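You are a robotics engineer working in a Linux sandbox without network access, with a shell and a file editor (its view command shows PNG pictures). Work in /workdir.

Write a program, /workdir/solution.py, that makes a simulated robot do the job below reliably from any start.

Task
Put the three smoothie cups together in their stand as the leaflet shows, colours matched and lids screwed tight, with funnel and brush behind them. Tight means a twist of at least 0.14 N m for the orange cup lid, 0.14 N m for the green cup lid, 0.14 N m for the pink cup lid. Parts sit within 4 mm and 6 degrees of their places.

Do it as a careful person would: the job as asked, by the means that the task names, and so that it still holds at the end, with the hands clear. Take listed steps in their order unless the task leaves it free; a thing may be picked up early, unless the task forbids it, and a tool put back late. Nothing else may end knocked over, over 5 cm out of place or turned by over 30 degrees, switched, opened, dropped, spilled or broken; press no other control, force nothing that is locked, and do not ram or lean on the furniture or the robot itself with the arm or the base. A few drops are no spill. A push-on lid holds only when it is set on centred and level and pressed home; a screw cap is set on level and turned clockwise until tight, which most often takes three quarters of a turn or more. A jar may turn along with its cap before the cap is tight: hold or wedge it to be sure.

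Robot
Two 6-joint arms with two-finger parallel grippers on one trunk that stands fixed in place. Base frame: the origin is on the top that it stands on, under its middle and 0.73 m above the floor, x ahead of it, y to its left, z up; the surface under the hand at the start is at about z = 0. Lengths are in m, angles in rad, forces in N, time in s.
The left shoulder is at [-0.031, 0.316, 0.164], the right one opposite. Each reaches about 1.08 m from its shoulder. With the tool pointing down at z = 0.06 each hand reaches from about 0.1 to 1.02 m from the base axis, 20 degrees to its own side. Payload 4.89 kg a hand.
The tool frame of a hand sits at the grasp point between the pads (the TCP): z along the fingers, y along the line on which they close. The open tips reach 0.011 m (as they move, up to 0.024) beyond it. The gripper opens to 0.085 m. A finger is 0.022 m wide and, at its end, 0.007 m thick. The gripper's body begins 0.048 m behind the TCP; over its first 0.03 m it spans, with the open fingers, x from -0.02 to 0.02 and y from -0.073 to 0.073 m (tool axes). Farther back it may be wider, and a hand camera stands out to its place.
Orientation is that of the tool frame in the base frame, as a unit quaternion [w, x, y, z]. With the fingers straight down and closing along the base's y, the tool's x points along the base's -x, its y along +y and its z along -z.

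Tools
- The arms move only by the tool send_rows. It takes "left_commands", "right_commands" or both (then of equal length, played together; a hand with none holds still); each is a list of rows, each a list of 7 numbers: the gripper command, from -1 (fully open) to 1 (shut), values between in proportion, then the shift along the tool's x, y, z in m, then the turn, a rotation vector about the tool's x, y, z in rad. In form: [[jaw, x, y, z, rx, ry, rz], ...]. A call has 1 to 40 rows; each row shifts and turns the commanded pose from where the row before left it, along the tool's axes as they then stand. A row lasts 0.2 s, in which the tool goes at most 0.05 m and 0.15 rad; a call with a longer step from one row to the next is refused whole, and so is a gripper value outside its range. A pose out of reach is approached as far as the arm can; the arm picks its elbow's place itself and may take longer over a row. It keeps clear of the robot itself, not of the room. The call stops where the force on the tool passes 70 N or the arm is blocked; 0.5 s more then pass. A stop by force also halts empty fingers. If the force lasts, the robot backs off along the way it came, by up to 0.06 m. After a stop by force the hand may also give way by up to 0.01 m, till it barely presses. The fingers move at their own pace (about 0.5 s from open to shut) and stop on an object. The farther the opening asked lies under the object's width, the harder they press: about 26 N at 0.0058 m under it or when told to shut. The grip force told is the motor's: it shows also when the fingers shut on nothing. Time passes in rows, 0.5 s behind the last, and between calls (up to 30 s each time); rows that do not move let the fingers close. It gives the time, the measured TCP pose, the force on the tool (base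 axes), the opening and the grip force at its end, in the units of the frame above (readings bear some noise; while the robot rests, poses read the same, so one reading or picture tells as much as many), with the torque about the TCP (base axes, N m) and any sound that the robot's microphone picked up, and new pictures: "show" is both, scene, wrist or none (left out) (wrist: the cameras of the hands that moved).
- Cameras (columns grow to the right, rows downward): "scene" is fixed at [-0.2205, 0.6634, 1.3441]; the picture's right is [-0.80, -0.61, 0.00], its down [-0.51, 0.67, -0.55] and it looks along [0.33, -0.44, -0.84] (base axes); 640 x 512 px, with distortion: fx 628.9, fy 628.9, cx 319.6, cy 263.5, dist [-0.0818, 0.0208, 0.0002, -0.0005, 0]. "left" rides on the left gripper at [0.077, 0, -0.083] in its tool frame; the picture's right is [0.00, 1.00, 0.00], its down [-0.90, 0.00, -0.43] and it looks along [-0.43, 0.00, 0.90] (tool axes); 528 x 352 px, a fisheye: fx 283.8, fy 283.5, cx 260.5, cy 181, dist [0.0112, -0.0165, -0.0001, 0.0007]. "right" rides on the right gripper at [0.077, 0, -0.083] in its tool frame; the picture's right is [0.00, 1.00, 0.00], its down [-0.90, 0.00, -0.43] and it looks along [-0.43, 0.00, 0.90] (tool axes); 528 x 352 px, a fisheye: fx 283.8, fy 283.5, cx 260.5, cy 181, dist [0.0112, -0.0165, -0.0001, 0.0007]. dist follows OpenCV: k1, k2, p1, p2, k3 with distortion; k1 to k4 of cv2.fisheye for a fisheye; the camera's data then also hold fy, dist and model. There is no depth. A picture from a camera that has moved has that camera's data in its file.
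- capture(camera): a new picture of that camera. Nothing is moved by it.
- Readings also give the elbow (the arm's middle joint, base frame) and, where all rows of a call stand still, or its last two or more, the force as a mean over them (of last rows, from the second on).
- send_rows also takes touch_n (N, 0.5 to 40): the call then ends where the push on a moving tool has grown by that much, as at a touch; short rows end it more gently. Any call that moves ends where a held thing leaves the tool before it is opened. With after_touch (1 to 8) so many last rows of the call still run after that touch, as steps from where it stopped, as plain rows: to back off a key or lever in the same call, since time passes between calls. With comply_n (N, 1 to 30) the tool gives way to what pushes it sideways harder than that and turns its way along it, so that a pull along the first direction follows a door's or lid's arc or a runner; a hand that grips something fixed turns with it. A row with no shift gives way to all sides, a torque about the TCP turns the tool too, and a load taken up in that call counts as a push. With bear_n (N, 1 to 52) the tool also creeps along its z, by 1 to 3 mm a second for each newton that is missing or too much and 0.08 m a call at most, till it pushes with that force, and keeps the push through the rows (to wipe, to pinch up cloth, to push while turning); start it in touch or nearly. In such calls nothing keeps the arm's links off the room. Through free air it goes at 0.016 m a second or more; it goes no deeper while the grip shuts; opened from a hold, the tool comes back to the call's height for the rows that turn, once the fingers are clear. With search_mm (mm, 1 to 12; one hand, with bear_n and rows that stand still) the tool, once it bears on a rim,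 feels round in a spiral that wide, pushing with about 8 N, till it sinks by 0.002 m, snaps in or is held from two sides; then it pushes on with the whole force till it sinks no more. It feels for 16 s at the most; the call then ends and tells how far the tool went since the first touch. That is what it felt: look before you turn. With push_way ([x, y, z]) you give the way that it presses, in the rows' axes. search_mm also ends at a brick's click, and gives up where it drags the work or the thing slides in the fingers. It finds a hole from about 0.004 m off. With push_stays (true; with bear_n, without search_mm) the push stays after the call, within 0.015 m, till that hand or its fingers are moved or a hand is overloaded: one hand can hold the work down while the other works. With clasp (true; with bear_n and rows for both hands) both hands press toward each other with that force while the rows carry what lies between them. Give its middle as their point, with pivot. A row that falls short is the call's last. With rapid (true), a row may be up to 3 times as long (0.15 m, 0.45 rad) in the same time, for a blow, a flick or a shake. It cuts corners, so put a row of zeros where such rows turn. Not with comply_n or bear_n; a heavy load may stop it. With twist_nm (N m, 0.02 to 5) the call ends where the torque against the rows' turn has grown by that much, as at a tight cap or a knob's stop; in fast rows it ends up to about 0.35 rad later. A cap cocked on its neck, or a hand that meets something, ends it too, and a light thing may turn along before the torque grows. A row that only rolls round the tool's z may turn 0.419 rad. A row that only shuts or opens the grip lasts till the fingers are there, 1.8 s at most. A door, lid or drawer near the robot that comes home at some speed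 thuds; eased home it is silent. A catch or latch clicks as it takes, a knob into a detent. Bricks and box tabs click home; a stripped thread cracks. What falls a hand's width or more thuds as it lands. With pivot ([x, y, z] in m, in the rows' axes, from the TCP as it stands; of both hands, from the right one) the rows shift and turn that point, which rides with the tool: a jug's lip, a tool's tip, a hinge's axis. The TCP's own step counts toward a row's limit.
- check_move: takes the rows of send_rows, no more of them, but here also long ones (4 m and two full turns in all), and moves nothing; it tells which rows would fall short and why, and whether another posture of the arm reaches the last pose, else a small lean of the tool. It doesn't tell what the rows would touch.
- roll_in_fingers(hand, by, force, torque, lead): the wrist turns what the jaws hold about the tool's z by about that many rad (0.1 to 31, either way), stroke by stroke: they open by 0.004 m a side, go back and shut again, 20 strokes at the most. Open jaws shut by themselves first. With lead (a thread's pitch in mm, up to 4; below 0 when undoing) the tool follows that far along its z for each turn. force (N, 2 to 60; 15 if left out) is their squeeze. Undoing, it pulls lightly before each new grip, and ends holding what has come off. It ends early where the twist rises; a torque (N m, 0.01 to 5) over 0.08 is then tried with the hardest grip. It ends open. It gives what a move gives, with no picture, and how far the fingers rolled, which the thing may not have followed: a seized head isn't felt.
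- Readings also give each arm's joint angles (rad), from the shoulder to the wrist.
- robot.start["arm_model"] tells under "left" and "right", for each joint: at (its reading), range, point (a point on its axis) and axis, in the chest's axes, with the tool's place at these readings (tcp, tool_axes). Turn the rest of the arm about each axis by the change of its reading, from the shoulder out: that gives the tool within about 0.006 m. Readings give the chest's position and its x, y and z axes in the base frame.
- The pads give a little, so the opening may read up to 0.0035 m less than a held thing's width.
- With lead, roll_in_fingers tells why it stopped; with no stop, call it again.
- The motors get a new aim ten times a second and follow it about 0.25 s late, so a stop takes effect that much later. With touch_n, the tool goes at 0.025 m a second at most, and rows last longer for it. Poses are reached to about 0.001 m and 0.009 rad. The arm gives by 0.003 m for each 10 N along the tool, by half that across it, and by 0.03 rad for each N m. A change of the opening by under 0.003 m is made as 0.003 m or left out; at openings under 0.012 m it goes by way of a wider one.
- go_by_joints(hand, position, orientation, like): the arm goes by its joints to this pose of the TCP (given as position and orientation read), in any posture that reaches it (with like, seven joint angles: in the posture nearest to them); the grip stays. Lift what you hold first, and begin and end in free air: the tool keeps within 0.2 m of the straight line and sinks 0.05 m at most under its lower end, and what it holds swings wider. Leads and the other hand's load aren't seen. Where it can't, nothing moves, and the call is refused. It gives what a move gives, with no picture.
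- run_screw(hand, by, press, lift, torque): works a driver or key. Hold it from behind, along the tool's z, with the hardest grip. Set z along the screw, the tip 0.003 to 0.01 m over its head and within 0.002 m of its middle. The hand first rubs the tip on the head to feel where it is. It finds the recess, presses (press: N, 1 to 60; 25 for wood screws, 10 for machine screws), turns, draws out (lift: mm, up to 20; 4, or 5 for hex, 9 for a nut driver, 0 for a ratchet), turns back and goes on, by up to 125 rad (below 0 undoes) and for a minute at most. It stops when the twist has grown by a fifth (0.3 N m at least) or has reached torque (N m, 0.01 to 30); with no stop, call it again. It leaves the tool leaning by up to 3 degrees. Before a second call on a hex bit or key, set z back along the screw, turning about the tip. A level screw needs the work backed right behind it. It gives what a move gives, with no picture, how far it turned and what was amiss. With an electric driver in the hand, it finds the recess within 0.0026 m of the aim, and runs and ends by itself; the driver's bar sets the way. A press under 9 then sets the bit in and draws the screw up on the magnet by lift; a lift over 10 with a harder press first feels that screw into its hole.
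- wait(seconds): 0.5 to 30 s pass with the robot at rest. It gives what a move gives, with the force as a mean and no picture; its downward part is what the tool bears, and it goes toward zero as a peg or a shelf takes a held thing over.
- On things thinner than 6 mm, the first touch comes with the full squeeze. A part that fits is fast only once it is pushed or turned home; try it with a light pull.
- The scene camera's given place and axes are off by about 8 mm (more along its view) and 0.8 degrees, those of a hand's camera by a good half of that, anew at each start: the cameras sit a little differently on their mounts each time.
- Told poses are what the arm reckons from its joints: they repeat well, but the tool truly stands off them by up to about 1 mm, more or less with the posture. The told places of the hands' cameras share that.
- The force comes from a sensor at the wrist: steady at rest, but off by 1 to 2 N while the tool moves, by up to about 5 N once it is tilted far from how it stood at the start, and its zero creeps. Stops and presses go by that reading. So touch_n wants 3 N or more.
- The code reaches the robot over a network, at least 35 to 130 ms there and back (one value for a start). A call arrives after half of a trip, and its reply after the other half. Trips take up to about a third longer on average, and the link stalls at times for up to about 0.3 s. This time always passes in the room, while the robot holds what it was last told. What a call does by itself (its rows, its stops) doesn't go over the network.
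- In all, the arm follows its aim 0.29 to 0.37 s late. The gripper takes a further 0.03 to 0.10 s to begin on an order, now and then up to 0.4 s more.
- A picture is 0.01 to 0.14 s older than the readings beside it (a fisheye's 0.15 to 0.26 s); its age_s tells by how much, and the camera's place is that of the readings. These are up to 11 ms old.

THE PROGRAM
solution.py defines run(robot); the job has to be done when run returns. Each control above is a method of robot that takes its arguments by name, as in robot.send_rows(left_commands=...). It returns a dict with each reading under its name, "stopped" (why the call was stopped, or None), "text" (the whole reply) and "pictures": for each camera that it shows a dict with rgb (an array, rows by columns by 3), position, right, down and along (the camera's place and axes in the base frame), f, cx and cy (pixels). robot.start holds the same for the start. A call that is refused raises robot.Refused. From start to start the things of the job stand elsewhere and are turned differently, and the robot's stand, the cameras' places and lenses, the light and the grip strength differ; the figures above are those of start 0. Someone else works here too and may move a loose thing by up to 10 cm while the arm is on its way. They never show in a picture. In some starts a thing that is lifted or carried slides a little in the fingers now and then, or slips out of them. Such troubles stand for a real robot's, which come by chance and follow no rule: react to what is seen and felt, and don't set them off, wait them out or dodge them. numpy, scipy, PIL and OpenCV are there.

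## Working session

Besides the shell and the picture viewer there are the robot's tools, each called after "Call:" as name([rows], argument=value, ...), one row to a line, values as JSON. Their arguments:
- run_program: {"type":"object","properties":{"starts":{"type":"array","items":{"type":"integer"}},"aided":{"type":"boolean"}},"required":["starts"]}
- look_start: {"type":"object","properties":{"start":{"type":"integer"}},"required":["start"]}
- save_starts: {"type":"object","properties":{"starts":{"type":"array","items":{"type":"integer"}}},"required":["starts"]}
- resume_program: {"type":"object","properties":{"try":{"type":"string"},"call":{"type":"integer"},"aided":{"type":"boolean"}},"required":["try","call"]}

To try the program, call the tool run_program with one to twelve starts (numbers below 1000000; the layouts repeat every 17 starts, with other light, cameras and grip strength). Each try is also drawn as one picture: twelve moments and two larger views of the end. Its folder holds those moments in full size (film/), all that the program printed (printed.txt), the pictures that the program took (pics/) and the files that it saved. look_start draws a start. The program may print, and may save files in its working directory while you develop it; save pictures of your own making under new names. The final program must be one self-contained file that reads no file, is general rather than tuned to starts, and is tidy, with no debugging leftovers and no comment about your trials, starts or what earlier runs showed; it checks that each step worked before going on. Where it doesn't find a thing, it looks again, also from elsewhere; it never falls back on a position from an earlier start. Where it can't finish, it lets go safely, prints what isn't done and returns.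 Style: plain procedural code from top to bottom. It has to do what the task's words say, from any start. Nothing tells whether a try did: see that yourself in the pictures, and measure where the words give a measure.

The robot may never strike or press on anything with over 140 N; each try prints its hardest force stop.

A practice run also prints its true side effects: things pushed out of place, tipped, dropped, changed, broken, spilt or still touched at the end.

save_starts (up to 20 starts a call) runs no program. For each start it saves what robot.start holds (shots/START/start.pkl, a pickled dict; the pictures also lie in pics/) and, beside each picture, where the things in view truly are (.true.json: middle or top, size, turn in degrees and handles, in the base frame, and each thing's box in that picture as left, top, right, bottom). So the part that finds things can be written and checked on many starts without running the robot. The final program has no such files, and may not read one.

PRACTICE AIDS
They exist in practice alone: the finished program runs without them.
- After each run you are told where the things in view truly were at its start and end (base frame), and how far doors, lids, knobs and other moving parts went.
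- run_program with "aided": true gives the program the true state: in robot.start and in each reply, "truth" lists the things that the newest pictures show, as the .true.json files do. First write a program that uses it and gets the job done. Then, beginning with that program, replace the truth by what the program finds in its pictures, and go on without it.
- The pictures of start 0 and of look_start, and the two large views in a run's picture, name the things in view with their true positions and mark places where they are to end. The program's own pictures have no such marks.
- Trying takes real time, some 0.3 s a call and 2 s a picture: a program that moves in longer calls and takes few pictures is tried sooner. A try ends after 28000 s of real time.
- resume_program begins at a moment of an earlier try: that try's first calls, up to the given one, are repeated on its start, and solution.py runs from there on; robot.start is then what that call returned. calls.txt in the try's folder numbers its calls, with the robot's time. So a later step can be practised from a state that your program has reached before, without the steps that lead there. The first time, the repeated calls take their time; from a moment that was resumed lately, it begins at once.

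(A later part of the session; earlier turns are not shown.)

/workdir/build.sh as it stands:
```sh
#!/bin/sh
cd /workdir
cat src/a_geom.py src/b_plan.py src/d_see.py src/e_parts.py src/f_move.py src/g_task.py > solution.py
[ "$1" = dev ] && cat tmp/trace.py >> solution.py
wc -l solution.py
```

Call:
run_program(starts=[116,128,129,130,131,132,133,134,135,136,137,138], aided=true)

```text
start 116: the program ran to its end; ended at 807 s after 467 calls; force stops 0; side effects: none; picture: runs/030_start116/film.png
truly, at the start (base frame, m): smoothie cup stand middle [0.25, 0.188, 0.026], turned -88.0 degrees; orange smoothie cup middle [0.407, 0.504, 0.063], turned 71.0 degrees; mixing grid middle [0.305, 0.625, 0.021], turned -90.0 degrees; orange smoothie straw middle [0.229, -0.039, 0.091], turned -88.0 degrees; green smoothie cup middle [0.405, 0.415, 0.063], turned -90.0 degrees; mixing grid middle [0.105, 0.602, 0.016], turned -54.0 degrees; green smoothie straw middle [0.233, -0.179, 0.091], turned -88.0 degrees; pink smoothie cup middle [0.405, 0.615, 0.063], turned -90.0 degrees; mixing grid middle [0.305, 0.495, 0.021], turned -90.0 degrees; pink smoothie straw middle [0.231, -0.109, 0.091], turned -88.0 degrees; filling funnel middle [0.25, 0.415, 0.032], turned -90.0 degrees; straw brush middle [0.235, -0.249, 0.082], turned -88.0 degrees; orange cup lid middle [0.34, -0.246, 0.024], turned -88.0 degrees; green cup lid middle [0.334, -0.036, 0.024], turned -88.0 degrees; pink cup lid middle [0.387, -0.139, 0.024], turned -88.0 degrees; smoothie cup parts tray middle [0.33, 0.515, 0.005], turned -90.0 degrees
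truly, at the end (base frame, m): smoothie cup stand middle [0.251, 0.188, 0.026], turned -88.0 degrees; orange smoothie cup middle [0.231, 0.279, 0.073], turned 90.0 degrees; orange smoothie straw middle [0.231, 0.279, 0.107], turned -74.0 degrees; green smoothie cup middle [0.235, 0.189, 0.073], turned -176.0 degrees; green smoothie straw middle [0.236, 0.189, 0.107], turned -58.0 degrees; pink smoothie cup middle [0.237, 0.099, 0.073], turned -176.0 degrees; pink smoothie straw middle [0.238, 0.099, 0.107], turned -73.0 degrees; filling funnel middle [0.302, 0.236, 0.042], turned -105.0 degrees; straw brush middle [0.305, 0.145, 0.092], turned -28.0 degrees; orange cup lid middle [0.231, 0.279, 0.137], turned -130.0 degrees; green cup lid middle [0.235, 0.189, 0.137], turned -159.0 degrees; pink cup lid middle [0.237, 0.099, 0.137], turned -145.0 degrees; smoothie cup leaflet middle [0.595, 0.221, 0.133], turned -88.0 degrees; juicing machine parts tray middle [0.568, 0.518, 0.745], turned 90.0 degrees; juicing bowl middle [0.494, 0.453, 0.788], turned 90.0 degrees; smoothie cup parts tray middle [0.33, 0.515, 0.005], turned -90.0 degrees
All parts are in place and the lids are tight.
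t 807 calls 467 views 105 again:pink cup:True | take@seat_part pink cup

start 128: the program ran to its end; ended at 770 s after 432 calls; force stops 0; side effects: none; picture: runs/030_start128/film.png
truly, at the start (base frame, m): smoothie cup stand middle [0.263, 0.134, 0.026], turned -87.0 degrees; orange smoothie cup middle [0.355, 0.465, 0.063], turned -90.0 degrees; mixing grid middle [0.262, 0.548, 0.021], turned 16.0 degrees; orange smoothie straw middle [0.172, -0.097, 0.091], turned -86.0 degrees; green smoothie cup middle [0.355, 0.365, 0.063], turned -90.0 degrees; mixing grid middle [0.1, 0.541, 0.016], turned -89.0 degrees; green smoothie straw middle [0.181, -0.236, 0.091], turned -86.0 degrees; pink smoothie cup middle [0.355, 0.565, 0.063], turned -90.0 degrees; mixing grid middle [0.255, 0.445, 0.021], turned -90.0 degrees; pink smoothie straw middle [0.177, -0.166, 0.091], turned -86.0 degrees; filling funnel middle [0.223, 0.353, 0.032], turned -172.0 degrees; straw brush middle [0.186, -0.306, 0.082], turned -86.0 degrees; orange cup lid middle [0.291, -0.299, 0.024], turned -86.0 degrees; green cup lid middle [0.284, -0.078, 0.024], turned 87.0 degrees; pink cup lid middle [0.334, -0.191, 0.024], turned -86.0 degrees; smoothie cup fittings tray middle [0.274, -0.195, 0.025], turned -86.0 degrees
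truly, at the end (base frame, m): smoothie cup stand middle [0.263, 0.134, 0.026], turned -87.0 degrees; orange smoothie cup middle [0.241, 0.224, 0.073], turned -168.0 degrees; orange smoothie straw middle [0.241, 0.223, 0.107], turned -71.0 degrees; green smoothie cup middle [0.247, 0.133, 0.073], turned -160.0 degrees; green smoothie straw middle [0.247, 0.132, 0.107], turned -41.0 degrees; pink smoothie cup middle [0.252, 0.044, 0.073], turned -159.0 degrees; pink smoothie straw middle [0.252, 0.044, 0.107], turned -71.0 degrees; filling funnel middle [0.314, 0.182, 0.042], turned -158.0 degrees; straw brush middle [0.319, 0.092, 0.092], turned -56.0 degrees; orange cup lid middle [0.241, 0.224, 0.137], turned -120.0 degrees; green cup lid middle [0.247, 0.133, 0.137], turned 16.0 degrees; pink cup lid middle [0.252, 0.044, 0.137], turned -141.0 degrees; smoothie cup leaflet middle [0.545, 0.156, 0.133], turned -90.0 degrees; juicing machine parts tray middle [0.518, 0.468, 0.745], turned 90.0 degrees; shaft seal middle [0.643, -0.278, 0.755], turned 90.0 degrees; juicing machine lid middle [0.61, 0.395, 0.786], turned 90.0 degrees
All parts are in place and the lids are tight.
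t 770 calls 432 views 96 miss#365:5

start 129: the program ran to its end; ended at 736 s after 421 calls; force stops 0; side effects: none; picture: runs/030_start129/film.png
truly, at the start (base frame, m): smoothie cup stand middle [0.335, 0.066, 0.026], turned 3.0 degrees; orange smoothie cup middle [0.411, 0.415, 0.063], turned -91.0 degrees; mixing grid middle [0.313, 0.527, 0.021], turned -91.0 degrees; orange smoothie straw middle [0.22, -0.124, 0.091], turned -95.0 degrees; green smoothie cup middle [0.409, 0.315, 0.063], turned -91.0 degrees; mixing grid middle [0.092, 0.315, 0.016], turned 179.0 degrees; green smoothie straw middle [0.207, -0.264, 0.091], turned -95.0 degrees; pink smoothie cup middle [0.413, 0.515, 0.063], turned -91.0 degrees; mixing grid middle [0.31, 0.397, 0.021], turned -91.0 degrees; pink smoothie straw middle [0.213, -0.194, 0.091], turned -95.0 degrees; filling funnel middle [0.254, 0.318, 0.032], turned -91.0 degrees; straw brush middle [0.2, -0.333, 0.082], turned -95.0 degrees; orange cup lid middle [0.305, -0.343, 0.024], turned -95.0 degrees; green cup lid middle [0.324, -0.134, 0.024], turned -95.0 degrees; pink cup lid middle [0.364, -0.243, 0.024], turned -95.0 degrees; smoothie cup parts tray middle [0.336, 0.417, 0.005], turned -91.0 degrees
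truly, at the end (base frame, m): smoothie cup stand middle [0.335, 0.066, 0.026], turned 3.0 degrees; orange smoothie cup middle [0.247, 0.046, 0.073], turned -151.0 degrees; orange smoothie straw middle [0.246, 0.046, 0.107], turned -80.0 degrees; green smoothie cup middle [0.337, 0.05, 0.073], turned -118.0 degrees; green smoothie straw middle [0.336, 0.049, 0.107], turned -64.0 degrees; pink smoothie cup middle [0.427, 0.054, 0.073], turned -151.0 degrees; pink smoothie straw middle [0.428, 0.055, 0.107], turned -81.0 degrees; filling funnel middle [0.287, 0.118, 0.042], turned -106.0 degrees; straw brush middle [0.377, 0.122, 0.092], turned -51.0 degrees; orange cup lid middle [0.247, 0.046, 0.137], turned -125.0 degrees; green cup lid middle [0.337, 0.05, 0.137], turned -168.0 degrees; pink cup lid middle [0.427, 0.054, 0.137], turned -155.0 degrees; smoothie cup leaflet middle [0.593, 0.18, 0.133], turned -90.0 degrees; smoothie cup parts tray middle [0.336, 0.417, 0.005], turned -91.0 degrees; smoothie cup fittings tray middle [0.305, -0.237, 0.025], turned -95.0 degrees
All parts are in place and the lids are tight.
t 736 calls 421 views 95 view_seat@put_in_seat brush

start 130: the program ran to its end; ended at 284 s after 149 calls; force stops 0; side effects: none; picture: runs/030_start130/film.png
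truly, at the start (base frame, m): smoothie cup stand middle [0.302, 0.204, 0.026], turned -91.0 degrees; orange smoothie cup middle [0.405, 0.515, 0.063], turned -90.0 degrees; mixing grid middle [0.305, 0.625, 0.021], turned -90.0 degrees; orange smoothie straw middle [0.221, -0.015, 0.091], turned -94.0 degrees; green smoothie cup middle [0.421, 0.416, 0.063], turned -3.0 degrees; mixing grid middle [0.145, 0.584, 0.016], turned -8.0 degrees; green smoothie straw middle [0.211, -0.154, 0.091], turned -94.0 degrees; pink smoothie cup middle [0.392, 0.621, 0.063], turned 94.0 degrees; mixing grid middle [0.305, 0.495, 0.021], turned -90.0 degrees; pink smoothie straw middle [0.216, -0.084, 0.091], turned -94.0 degrees; filling funnel middle [0.289, 0.402, 0.032], turned 165.0 degrees; straw brush middle [0.206, -0.224, 0.082], turned -94.0 degrees; orange cup lid middle [0.311, -0.231, 0.024], turned -94.0 degrees; green cup lid middle [0.326, -0.022, 0.024], turned -94.0 degrees; pink cup lid middle [0.385, -0.134, 0.024], turned -138.0 degrees; smoothie cup parts tray middle [0.33, 0.515, 0.005], turned -90.0 degrees
truly, at the end (base frame, m): smoothie cup stand middle [0.302, 0.204, 0.026], turned -91.0 degrees; orange smoothie cup middle [0.405, 0.515, 0.063], turned -90.0 degrees; mixing grid middle [0.305, 0.625, 0.021], turned -90.0 degrees; orange smoothie straw middle [0.221, -0.015, 0.091], turned -94.0 degrees; green smoothie cup middle [0.421, 0.416, 0.063], turned -3.0 degrees; mixing grid middle [0.145, 0.584, 0.016], turned -8.0 degrees; green smoothie straw middle [0.211, -0.154, 0.091], turned -94.0 degrees; pink smoothie cup middle [0.392, 0.621, 0.063], turned 94.0 degrees; mixing grid middle [0.305, 0.495, 0.021], turned -90.0 degrees; pink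 smoothie straw middle [0.216, -0.084, 0.091], turned -94.0 degrees; filling funnel middle [0.247, 0.473, 0.029], turned -164.0 degrees; straw brush middle [0.206, -0.224, 0.082], turned -94.0 degrees; orange cup lid middle [0.311, -0.231, 0.024], turned -94.0 degrees; green cup lid middle [0.326, -0.022, 0.024], turned -94.0 degrees; pink cup lid middle [0.385, -0.134, 0.024], turned -138.0 degrees; smoothie cup leaflet middle [0.606, 0.205, 0.133], turned -90.0 degrees
Not done: orange lid not in place, green lid not in place, pink lid not in place, orange straw not in place, green straw not in place, pink straw not in place, orange cup not in place, green cup not in place, pink cup not in place, brush not in place, funnel not in place, first grid not in place, second grid not in place, third grid not in place, orange lid not tight, green lid not tight, pink lid not tight
t 284 calls 149 views 47 again:funnel:False | take@seat_part funnel | seat_part@

start 131: the program ran to its end; ended at 738 s after 436 calls; force stops 0; side effects: none; picture: runs/030_start131/film.png
truly, at the start (base frame, m): smoothie cup stand middle [0.271, 0.178, 0.026], turned -98.0 degrees; orange smoothie cup middle [0.408, 0.525, 0.063], turned -91.0 degrees; mixing grid middle [0.31, 0.636, 0.021], turned -91.0 degrees; orange smoothie straw middle [0.218, -0.057, 0.091], turned -88.0 degrees; green smoothie cup middle [0.407, 0.425, 0.063], turned -91.0 degrees; mixing grid middle [0.244, 0.572, 0.021], turned -91.0 degrees; green smoothie straw middle [0.223, -0.197, 0.091], turned -88.0 degrees; pink smoothie cup middle [0.407, 0.637, 0.063], turned 16.0 degrees; mixing grid middle [0.325, 0.505, 0.021], turned 7.0 degrees; pink smoothie straw middle [0.221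, -0.127, 0.091], turned -88.0 degrees; filling funnel middle [0.252, 0.427, 0.032], turned -91.0 degrees; straw brush middle [0.226, -0.267, 0.082], turned -88.0 degrees; orange cup lid middle [0.331, -0.263, 0.024], turned -88.0 degrees; green cup lid middle [0.339, -0.038, 0.024], turned 101.0 degrees; pink cup lid middle [0.377, -0.156, 0.024], turned -88.0 degrees; smoothie cup parts tray middle [0.333, 0.526, 0.005], turned -91.0 degrees
truly, at the end (base frame, m): smoothie cup stand middle [0.272, 0.178, 0.026], turned -98.0 degrees; orange smoothie cup middle [0.268, 0.27, 0.073], turned -89.0 degrees; orange smoothie straw middle [0.268, 0.27, 0.107], turned -73.0 degrees; green smoothie cup middle [0.255, 0.182, 0.073], turned -164.0 degrees; green smoothie straw middle [0.256, 0.182, 0.107], turned -58.0 degrees; pink smoothie cup middle [0.243, 0.092, 0.073], turned -80.0 degrees; pink smoothie straw middle [0.242, 0.093, 0.107], turned -74.0 degrees; filling funnel middle [0.331, 0.215, 0.042], turned -106.0 degrees; straw brush middle [0.318, 0.126, 0.092], turned -43.0 degrees; orange cup lid middle [0.268, 0.27, 0.137], turned -116.0 degrees; green cup lid middle [0.255, 0.182, 0.137], turned 44.0 degrees; pink cup lid middle [0.243, 0.092, 0.137], turned -137.0 degrees; smoothie cup leaflet middle [0.599, 0.134, 0.133], turned -89.0 degrees; juicing machine parts tray middle [0.568, 0.518, 0.745], turned 90.0 degrees; juicing bowl middle [0.494, 0.453, 0.788], turned 90.0 degrees; smoothie cup parts tray middle [0.333, 0.526, 0.005], turned -91.0 degrees
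All parts are in place and the lids are tight.
t 738 calls 436 views 98 slid:cup:[-1, 0, -7] | again:first grid:True | take@seat_part first grid | slid:lid:[-1, 0, 15] | slid:lid:[0, 0, 2]

start 132: the program ran to its end; ended at 711 s after 427 calls; force stops 0; side effects: none; picture: runs/030_start132/film.png
truly, at the start (base frame, m): smoothie cup stand middle [0.338, 0.083, 0.026], turned -80.0 degrees; orange smoothie cup middle [0.413, 0.438, 0.063], turned -88.0 degrees; mixing grid middle [0.31, 0.545, 0.021], turned -88.0 degrees; orange smoothie straw middle [0.226, -0.138, 0.091], turned -94.0 degrees; green smoothie cup middle [0.416, 0.338, 0.063], turned -88.0 degrees; mixing grid middle [0.148, 0.266, 0.016], turned 122.0 degrees; green smoothie straw middle [0.216, -0.278, 0.091], turned -94.0 degrees; pink smoothie cup middle [0.411, 0.538, 0.063], turned -88.0 degrees; mixing grid middle [0.314, 0.416, 0.021], turned -88.0 degrees; pink smoothie straw middle [0.221, -0.208, 0.091], turned -94.0 degrees; filling funnel middle [0.261, 0.334, 0.032], turned -88.0 degrees; straw brush middle [0.211, -0.348, 0.082], turned -94.0 degrees; orange cup lid middle [0.316, -0.355, 0.024], turned -94.0 degrees; green cup lid middle [0.331, -0.146, 0.024], turned -94.0 degrees; pink cup lid middle [0.373, -0.254, 0.024], turned -94.0 degrees; smoothie cup fittings tray middle [0.313, -0.25, 0.025], turned -94.0 degrees
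truly, at the end (base frame, m): smoothie cup stand middle [0.338, 0.083, 0.026], turned -80.0 degrees; orange smoothie cup middle [0.307, 0.169, 0.073], turned -145.0 degrees; orange smoothie straw middle [0.307, 0.169, 0.107], turned -64.0 degrees; green smoothie cup middle [0.322, 0.081, 0.073], turned -149.0 degrees; green smoothie straw middle [0.322, 0.081, 0.107], turned -52.0 degrees; pink smoothie cup middle [0.337, -0.008, 0.073], turned -144.0 degrees; pink smoothie straw middle [0.337, -0.008, 0.107], turned -79.0 degrees; filling funnel middle [0.382, 0.136, 0.042], turned -118.0 degrees; straw brush middle [0.398, 0.047, 0.092], turned -49.0 degrees; orange cup lid middle [0.307, 0.169, 0.137], turned -104.0 degrees; green cup lid middle [0.322, 0.081, 0.137], turned -166.0 degrees; pink cup lid middle [0.337, -0.008, 0.137], turned -135.0 degrees; smoothie cup leaflet middle [0.604, 0.073, 0.133], turned -90.0 degrees; smoothie cup parts tray middle [0.338, 0.436, 0.005], turned -88.0 degrees; smoothie cup fittings tray middle [0.313, -0.249, 0.025], turned -94.0 degrees
All parts are in place and the lids are tight.
t 711 calls 427 views 96 miss#202:5

start 133: the program ran to its end; ended at 781 s after 466 calls; force stops 0; side effects: none; picture: runs/030_start133/film.png
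truly, at the start (base frame, m): smoothie cup stand middle [0.25, 0.188, 0.026], turned -88.0 degrees; orange smoothie cup middle [0.407, 0.504, 0.063], turned 71.0 degrees; mixing grid middle [0.305, 0.625, 0.021], turned -90.0 degrees; orange smoothie straw middle [0.229, -0.039, 0.091], turned -88.0 degrees; green smoothie cup middle [0.405, 0.415, 0.063], turned -90.0 degrees; mixing grid middle [0.105, 0.602, 0.016], turned -54.0 degrees; green smoothie straw middle [0.233, -0.179, 0.091], turned -88.0 degrees; pink smoothie cup middle [0.405, 0.615, 0.063], turned -90.0 degrees; mixing grid middle [0.305, 0.495, 0.021], turned -90.0 degrees; pink smoothie straw middle [0.231, -0.109, 0.091], turned -88.0 degrees; filling funnel middle [0.25, 0.415, 0.032], turned -90.0 degrees; straw brush middle [0.235, -0.249, 0.082], turned -88.0 degrees; orange cup lid middle [0.34, -0.246, 0.024], turned -88.0 degrees; green cup lid middle [0.334, -0.036, 0.024], turned -88.0 degrees; pink cup lid middle [0.387, -0.139, 0.024], turned -88.0 degrees; smoothie cup parts tray middle [0.33, 0.515, 0.005], turned -90.0 degrees
truly, at the end (base frame, m): smoothie cup stand middle [0.25, 0.188, 0.026], turned -88.0 degrees; orange smoothie straw middle [0.23, 0.279, 0.107], turned -74.0 degrees; green smoothie cup middle [0.234, 0.189, 0.073], turned 177.0 degrees; green smoothie straw middle [0.234, 0.188, 0.107], turned -58.0 degrees; pink smoothie cup middle [0.237, 0.099, 0.073], turned -162.0 degrees; pink smoothie straw middle [0.236, 0.099, 0.107], turned -74.0 degrees; filling funnel middle [0.302, 0.236, 0.042], turned -105.0 degrees; straw brush middle [0.305, 0.146, 0.092], turned -28.0 degrees; orange cup lid middle [0.231, 0.279, 0.137], turned -132.0 degrees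; green cup lid middle [0.234, 0.189, 0.137], turned -167.0 degrees; pink cup lid middle [0.237, 0.099, 0.137], turned -145.0 degrees; smoothie cup leaflet middle [0.595, 0.221, 0.133], turned -88.0 degrees; juicing machine parts tray middle [0.568, 0.518, 0.745], turned 90.0 degrees; juicing bowl middle [0.494, 0.453, 0.788], turned 90.0 degrees; smoothie cup parts tray middle [0.33, 0.515, 0.005], turned -90.0 degrees; juicing machine lid middle [0.66, 0.445, 0.786], turned 90.0 degrees
All parts are in place and the lids are tight.
t 781 calls 466 views 104 miss#84:4

start 134: the program ran to its end; ended at 743 s after 447 calls; force stops 0; side effects: none; picture: runs/030_start134/film.png
truly, at the start (base frame, m): smoothie cup stand middle [0.279, 0.189, 0.026], turned -94.0 degrees; orange smoothie cup middle [0.408, 0.505, 0.063], turned 108.0 degrees; mixing grid middle [0.322, 0.59, 0.021], turned -91.0 degrees; orange smoothie straw middle [0.23, -0.027, 0.091], turned -93.0 degrees; green smoothie cup middle [0.403, 0.387, 0.063], turned -4.0 degrees; mixing grid middle [0.151, 0.517, 0.016], turned -5.0 degrees; green smoothie straw middle [0.224, -0.167, 0.091], turned -93.0 degrees; pink smoothie cup middle [0.405, 0.615, 0.063], turned -90.0 degrees; mixing grid middle [0.305, 0.495, 0.021], turned -90.0 degrees; pink smoothie straw middle [0.227, -0.097, 0.091], turned -93.0 degrees; filling funnel middle [0.25, 0.415, 0.032], turned -90.0 degrees; straw brush middle [0.221, -0.237, 0.082], turned -93.0 degrees; orange cup lid middle [0.326, -0.241, 0.024], turned -93.0 degrees; green cup lid middle [0.335, -0.032, 0.024], turned -93.0 degrees; pink cup lid middle [0.38, -0.139, 0.024], turned -93.0 degrees; feed hopper middle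 [0.465, 0.608, 0.767], turned 90.0 degrees
truly, at the end (base frame, m): smoothie cup stand middle [0.279, 0.19, 0.026], turned -94.0 degrees; orange smoothie cup middle [0.269, 0.282, 0.073], turned 36.0 degrees; orange smoothie straw middle [0.268, 0.282, 0.107], turned -78.0 degrees; green smoothie cup middle [0.262, 0.192, 0.073], turned -91.0 degrees; green smoothie straw middle [0.261, 0.191, 0.107], turned -63.0 degrees; pink smoothie cup middle [0.257, 0.102, 0.073], turned -155.0 degrees; pink smoothie straw middle [0.256, 0.103, 0.107], turned -78.0 degrees; filling funnel middle [0.334, 0.231, 0.042], turned -105.0 degrees; straw brush middle [0.329, 0.142, 0.092], turned -32.0 degrees; orange cup lid middle [0.269, 0.282, 0.137], turned -134.0 degrees; green cup lid middle [0.262, 0.192, 0.137], turned -163.0 degrees; pink cup lid middle [0.257, 0.102, 0.137], turned -151.0 degrees; smoothie cup leaflet middle [0.604, 0.259, 0.133], turned -88.0 degrees; juicing machine parts tray middle [0.568, 0.518, 0.745], turned 90.0 degrees; juicing bowl middle [0.494, 0.453, 0.788], turned 90.0 degrees; smoothie cup parts tray middle [0.332, 0.516, 0.005], turned -90.0 degrees
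All parts are in place and the lids are tight.
t 743 calls 447 views 101 again:green cup:True | take@seat_part green cup

start 135: the program ran to its end; ended at 286 s after 142 calls; force stops 0; side effects: none; picture: runs/030_start135/film.png
truly, at the start (base frame, m): smoothie cup stand middle [0.225, 0.11, 0.026], turned -96.0 degrees; orange smoothie cup middle [0.362, 0.438, 0.063], turned -91.0 degrees; mixing grid middle [0.275, 0.502, 0.021], turned 86.0 degrees; orange smoothie straw middle [0.19, -0.116, 0.091], turned -94.0 degrees; green smoothie cup middle [0.361, 0.338, 0.063], turned -91.0 degrees; mixing grid middle [0.198, 0.485, 0.021], turned -91.0 degrees; green smoothie straw middle [0.179, -0.256, 0.091], turned -94.0 degrees; pink smoothie cup middle [0.364, 0.538, 0.063], turned -91.0 degrees; mixing grid middle [0.259, 0.403, 0.021], turned -179.0 degrees; pink smoothie straw middle [0.185, -0.186, 0.091], turned -94.0 degrees; filling funnel middle [0.232, 0.322, 0.032], turned 118.0 degrees; straw brush middle [0.174, -0.325, 0.082], turned -94.0 degrees; orange cup lid middle [0.279, -0.333, 0.024], turned -94.0 degrees; green cup lid middle [0.295, -0.124, 0.024], turned -94.0 degrees; pink cup lid middle [0.336, -0.232, 0.024], turned -94.0 degrees; smoothie cup fittings tray middle [0.277, -0.228, 0.025], turned -94.0 degrees
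truly, at the end (base frame, m): smoothie cup stand middle [0.225, 0.11, 0.026], turned -96.0 degrees; orange smoothie cup middle [0.362, 0.438, 0.063], turned -91.0 degrees; mixing grid middle [0.275, 0.502, 0.021], turned 86.0 degrees; orange smoothie straw middle [0.19, -0.116, 0.091], turned -94.0 degrees; green smoothie cup middle [0.361, 0.338, 0.063], turned -91.0 degrees; mixing grid middle [0.198, 0.485, 0.021], turned -91.0 degrees; green smoothie straw middle [0.179, -0.256, 0.091], turned -94.0 degrees; pink smoothie cup middle [0.364, 0.538, 0.063], turned -91.0 degrees; mixing grid middle [0.259, 0.403, 0.021], turned -179.0 degrees; pink smoothie straw middle [0.185, -0.186, 0.091], turned -94.0 degrees; filling funnel middle [0.212, 0.276, 0.027], turned 24.0 degrees; straw brush middle [0.174, -0.325, 0.082], turned -94.0 degrees; orange cup lid middle [0.279, -0.333, 0.024], turned -94.0 degrees; green cup lid middle [0.295, -0.124, 0.024], turned -94.0 degrees; pink cup lid middle [0.336, -0.232, 0.024], turned -94.0 degrees; smoothie cup leaflet middle [0.555, 0.14, 0.133], turned -87.0 degrees
Not done: orange lid not in place, green lid not in place, pink lid not in place, orange straw not in place, green straw not in place, pink straw not in place, orange cup not in place, green cup not in place, pink cup not in place, brush not in place, funnel not in place, first grid not in place, second grid not in place, third grid not in place, orange lid not tight, green lid not tight, pink lid not tight
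t 286 calls 142 views 44 STOP#50:stopped in row 6 (left hand):  | travel@view_seat funnel | view_seat@put_in_seat funnel | put_in_seat@seat_part funnel | again:funnel:False | seat_part@

start 136: the program ran to its end; ended at 713 s after 427 calls; force stops 0; side effects: none; picture: runs/030_start136/film.png
truly, at the start (base frame, m): smoothie cup stand middle [0.284, 0.099, 0.026], turned -87.0 degrees; orange smoothie cup middle [0.411, 0.416, 0.063], turned -90.0 degrees; mixing grid middle [0.31, 0.525, 0.021], turned -90.0 degrees; orange smoothie straw middle [0.225, -0.131, 0.091], turned -96.0 degrees; green smoothie cup middle [0.411, 0.316, 0.063], turned -90.0 degrees; mixing grid middle [0.146, 0.299, 0.016], turned 156.0 degrees; green smoothie straw middle [0.211, -0.27, 0.091], turned -96.0 degrees; pink smoothie cup middle [0.41, 0.516, 0.063], turned -90.0 degrees; mixing grid middle [0.324, 0.411, 0.021], turned 60.0 degrees; pink smoothie straw middle [0.218, -0.201, 0.091], turned -96.0 degrees; filling funnel middle [0.256, 0.315, 0.032], turned -90.0 degrees; straw brush middle [0.204, -0.34, 0.082], turned -96.0 degrees; orange cup lid middle [0.308, -0.351, 0.024], turned -96.0 degrees; green cup lid middle [0.33, -0.142, 0.024], turned -96.0 degrees; pink cup lid middle [0.369, -0.252, 0.024], turned -96.0 degrees; smoothie cup fittings tray middle [0.309, -0.245, 0.025], turned -96.0 degrees
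truly, at the end (base frame, m): smoothie cup stand middle [0.285, 0.1, 0.026], turned -87.0 degrees; orange smoothie cup middle [0.263, 0.189, 0.073], turned -145.0 degrees; orange smoothie straw middle [0.262, 0.189, 0.107], turned -67.0 degrees; green smoothie cup middle [0.268, 0.1, 0.073], turned -164.0 degrees; green smoothie straw middle [0.268, 0.099, 0.107], turned -34.0 degrees; pink smoothie cup middle [0.273, 0.01, 0.073], turned -148.0 degrees; pink smoothie straw middle [0.274, 0.009, 0.107], turned -81.0 degrees; filling funnel middle [0.334, 0.148, 0.042], turned -120.0 degrees; straw brush middle [0.341, 0.058, 0.092], turned -55.0 degrees; orange cup lid middle [0.263, 0.189, 0.137], turned -108.0 degrees; green cup lid middle [0.268, 0.1, 0.137], turned -156.0 degrees; pink cup lid middle [0.273, 0.01, 0.137], turned -142.0 degrees; smoothie cup leaflet middle [0.599, 0.078, 0.133], turned -88.0 degrees; juicing machine parts tray middle [0.568, 0.418, 0.745], turned 90.0 degrees; smoothie cup parts tray middle [0.336, 0.416, 0.005], turned -90.0 degrees; juicing machine fittings tray middle [0.568, -0.218, 0.745], turned 90.0 degrees
All parts are in place and the lids are tight.
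t 712 calls 427 views 96 slid:grid:[1, 0, -2]

start 137: the program ran to its end; ended at 744 s after 428 calls; force stops 0; side effects: none; picture: runs/030_start137/film.png
truly, at the start (base frame, m): smoothie cup stand middle [0.289, 0.092, 0.026], turned -91.0 degrees; orange smoothie cup middle [0.371, 0.403, 0.063], turned 16.0 degrees; mixing grid middle [0.255, 0.525, 0.021], turned -90.0 degrees; orange smoothie straw middle [0.193, -0.117, 0.091], turned -92.0 degrees; green smoothie cup middle [0.355, 0.315, 0.063], turned -90.0 degrees; mixing grid middle [0.109, 0.284, 0.016], turned 90.0 degrees; green smoothie straw middle [0.189, -0.257, 0.091], turned -92.0 degrees; pink smoothie cup middle [0.355, 0.515, 0.063], turned -90.0 degrees; mixing grid middle [0.272, 0.406, 0.021], turned -5.0 degrees; pink smoothie straw middle [0.191, -0.187, 0.091], turned -92.0 degrees; filling funnel middle [0.226, 0.323, 0.032], turned 9.0 degrees; straw brush middle [0.186, -0.327, 0.082], turned -92.0 degrees; orange cup lid middle [0.291, -0.33, 0.024], turned -92.0 degrees; green cup lid middle [0.298, -0.12, 0.024], turned -92.0 degrees; pink cup lid middle [0.345, -0.227, 0.024], turned -92.0 degrees; smoothie cup fittings tray middle [0.285, -0.225, 0.025], turned -92.0 degrees
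truly, at the end (base frame, m): smoothie cup stand middle [0.289, 0.093, 0.026], turned -91.0 degrees; orange smoothie cup middle [0.275, 0.184, 0.073], turned -57.0 degrees; orange smoothie straw middle [0.276, 0.183, 0.107], turned -77.0 degrees; green smoothie cup middle [0.273, 0.094, 0.073], turned -178.0 degrees; green smoothie straw middle [0.272, 0.094, 0.107], turned -47.0 degrees; pink smoothie cup middle [0.271, 0.004, 0.073], turned -169.0 degrees; pink smoothie straw middle [0.271, 0.004, 0.107], turned -77.0 degrees; filling funnel middle [0.344, 0.136, 0.042], turned 9.0 degrees; straw brush middle [0.341, 0.047, 0.092], turned -62.0 degrees; orange cup lid middle [0.275, 0.184, 0.137], turned -133.0 degrees; green cup lid middle [0.273, 0.094, 0.137], turned -147.0 degrees; pink cup lid middle [0.271, 0.004, 0.137], turned -148.0 degrees; smoothie cup leaflet middle [0.546, 0.095, 0.133], turned -89.0 degrees; juicing machine parts tray middle [0.518, 0.418, 0.745], turned 90.0 degrees; juicing machine fittings tray middle [0.518, -0.218, 0.745], turned 90.0 degrees; juicing machine lid middle [0.61, 0.345, 0.786], turned 90.0 degrees
All parts are in place and the lids are tight.
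t 744 calls 428 views 96

start 138: the program ran to its end; ended at 263 s after 146 calls; force stops 0; side effects: none; picture: runs/030_start138/film.png
truly, at the start (base frame, m): smoothie cup stand middle [0.247, -0.002, 0.026], turned -93.0 degrees; orange smoothie cup middle [0.39, 0.294, 0.063], turned 87.0 degrees; mixing grid middle [0.305, 0.425, 0.021], turned -90.0 degrees; orange smoothie straw middle [0.225, -0.233, 0.091], turned -92.0 degrees; green smoothie cup middle [0.413, 0.196, 0.063], turned -79.0 degrees; mixing grid middle [0.089, 0.254, 0.016], turned 61.0 degrees; green smoothie straw middle [0.221, -0.373, 0.091], turned -92.0 degrees; pink smoothie cup middle [0.405, 0.415, 0.063], turned -90.0 degrees; mixing grid middle [0.305, 0.295, 0.021], turned -90.0 degrees; pink smoothie straw middle [0.223, -0.303, 0.091], turned -92.0 degrees; filling funnel middle [0.25, 0.215, 0.032], turned -90.0 degrees; straw brush middle [0.219, -0.443, 0.082], turned -92.0 degrees; orange cup lid middle [0.338, -0.458, 0.024], turned -150.0 degrees; green cup lid middle [0.33, -0.237, 0.024], turned -92.0 degrees; pink cup lid middle [0.377, -0.343, 0.024], turned -92.0 degrees; smoothie cup parts tray middle [0.33, 0.315, 0.005], turned -90.0 degrees
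truly, at the end (base frame, m): smoothie cup stand middle [0.247, -0.002, 0.026], turned -93.0 degrees; orange smoothie cup middle [0.39, 0.294, 0.063], turned 87.0 degrees; mixing grid middle [0.305, 0.425, 0.021], turned -90.0 degrees; orange smoothie straw middle [0.225, -0.233, 0.091], turned -92.0 degrees; green smoothie cup middle [0.413, 0.196, 0.063], turned -79.0 degrees; mixing grid middle [0.089, 0.254, 0.016], turned 61.0 degrees; green smoothie straw middle [0.221, -0.373, 0.091], turned -92.0 degrees; pink smoothie cup middle [0.405, 0.415, 0.063], turned -90.0 degrees; mixing grid middle [0.305, 0.295, 0.021], turned -90.0 degrees; pink smoothie straw middle [0.223, -0.303, 0.091], turned -92.0 degrees; filling funnel middle [0.272, 0.159, 0.028], turned -149.0 degrees; straw brush middle [0.219, -0.443, 0.082], turned -92.0 degrees; orange cup lid middle [0.338, -0.458, 0.024], turned -150.0 degrees; green cup lid middle [0.33, -0.237, 0.024], turned -92.0 degrees; pink cup lid middle [0.377, -0.343, 0.024], turned -92.0 degrees; juicing machine parts tray middle [0.568, 0.318, 0.745], turned 90.0 degrees
Not done: orange lid not in place, green lid not in place, pink lid not in place, orange straw not in place, green straw not in place, pink straw not in place, orange cup not in place, green cup not in place, pink cup not in place, brush not in place, funnel not in place, first grid not in place, second grid not in place, third grid not in place, orange lid not tight, green lid not tight, pink lid not tight
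t 263 calls 146 views 46 STOP#46:stopped in row 6 (left hand):  | travel@view_seat funnel | view_seat@put_in_seat funnel | put_in_seat@seat_part funnel | again:funnel:False | seat_part@
```

```bash
cd /workdir && ls && ls tries 2>/dev/null | tail -15; cat tmp/st.py; cat tmp/resume.py; wc -l src/*
```

```text
build.sh
e1.py
e2.py
e3.py
e4.py
e5.py
kin0.py
lib0.py
old
pics
runs
shots
solution.py
src
start0
tmp
vis0.py
"""restore program state from a log.pkl entry"""
import glob,pickle,copy,cv2,numpy as np,functools
def program():
    G={}; exec(''.join(open(f).read() for f in sorted(glob.glob('/workdir/src/?_*.py'))),G); return G
@functools.lru_cache(4)
def log(run): return pickle.load(open(glob.glob(f'/workdir/runs/{run}/log.pkl')[0],'rb'))
START=pickle.load(open('/workdir/shots/0/start.pkl','rb'))
def pic(e):
    d=dict(e['pic']); d['rgb']=cv2.imdecode(d.pop('png'),cv2.IMREAD_UNCHANGED); return d
def restore(G,run,n,mounts=None):
    L=log(run); e=L[n]; A=G['arms']
    for i,h in enumerate(('left','right')):
        pose=e['pose'] if e['hand']==h else e['other']
        lens=pic([x for x in L if x['hand']==h][0])
        A[h]=dict(base=np.array(START['chest position'])+START['arm_model'][h]['point'][0],lens=lens,mount=(mounts or e['mounts'])[i],gap=e['opening'] if e['hand']==h else 0.06,opening=e['opening'] if e['hand']==h else 0.06,load=e['load'] if e['hand']==h else None,pose=pose,aim=pose,least_pan=-np.pi)
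    G['things'].clear(); G['things'].update(copy.deepcopy(e['things'])); G['scene'].clear(); G['scene'].update(copy.deepcopy(e['scene']))
    return G['make_view'](e['hand'],pic(e))
def truth(run,n,name): return [t for t in log(run)[n]['truth'] if name in t['name']]
"""build solution.py that restores the state of RUN at VIEW and runs BODY"""
import sys,pickle,base64,subprocess,zlib; sys.path.insert(0,'/workdir/tmp')
import st, numpy as np
run,n,body=sys.argv[1],int(sys.argv[2]),sys.argv[3]
G=st.program(); st.restore(G,run,n)
first=[e for e in st.log(run) if all(t['foot'] is not None for t in e['things'].values())][0]
for k,t in G['things'].items(): t.setdefault('home',first['things'][k]['foot'])
for a in G['arms'].values():
    a['lens']=dict(a['lens'],rgb=np.zeros_like(a['lens']['rgb']))
blob=base64.b64encode(zlib.compress(pickle.dumps((G['arms'],G['things'],G['scene'])))).decode()
subprocess.run(['/workdir/build.sh'])
s=open('/workdir/solution.py').read()
s+='''
def run(robot):
    import pickle,base64,zlib
    a,t,sc=pickle.loads(zlib.decompress(base64.b64decode(%r)))
    arms.update(a); things.update(t); scene.update(sc); scene['floor']=0
    take_readings(robot.start)
    for arm in arms.values(): arm['aim']=arm['pose']; arm['gap']=min(arm['opening'],OPEN); arm['load']=None
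    for th in things.values(): th.setdefault('axis',UP)
%s
    withdraw(robot)
'''%(blob,'\n'.join('    '+l for l in body.split(';;')))
open('/workdir/solution.py','w').write(s+open('/workdir/tmp/trace.py').read())
  264 src/a_geom.py
  199 src/b_plan.py
  303 src/d_see.py
  186 src/e_parts.py
  114 src/f_move.py
  500 src/g_task.py
 1566 total
```

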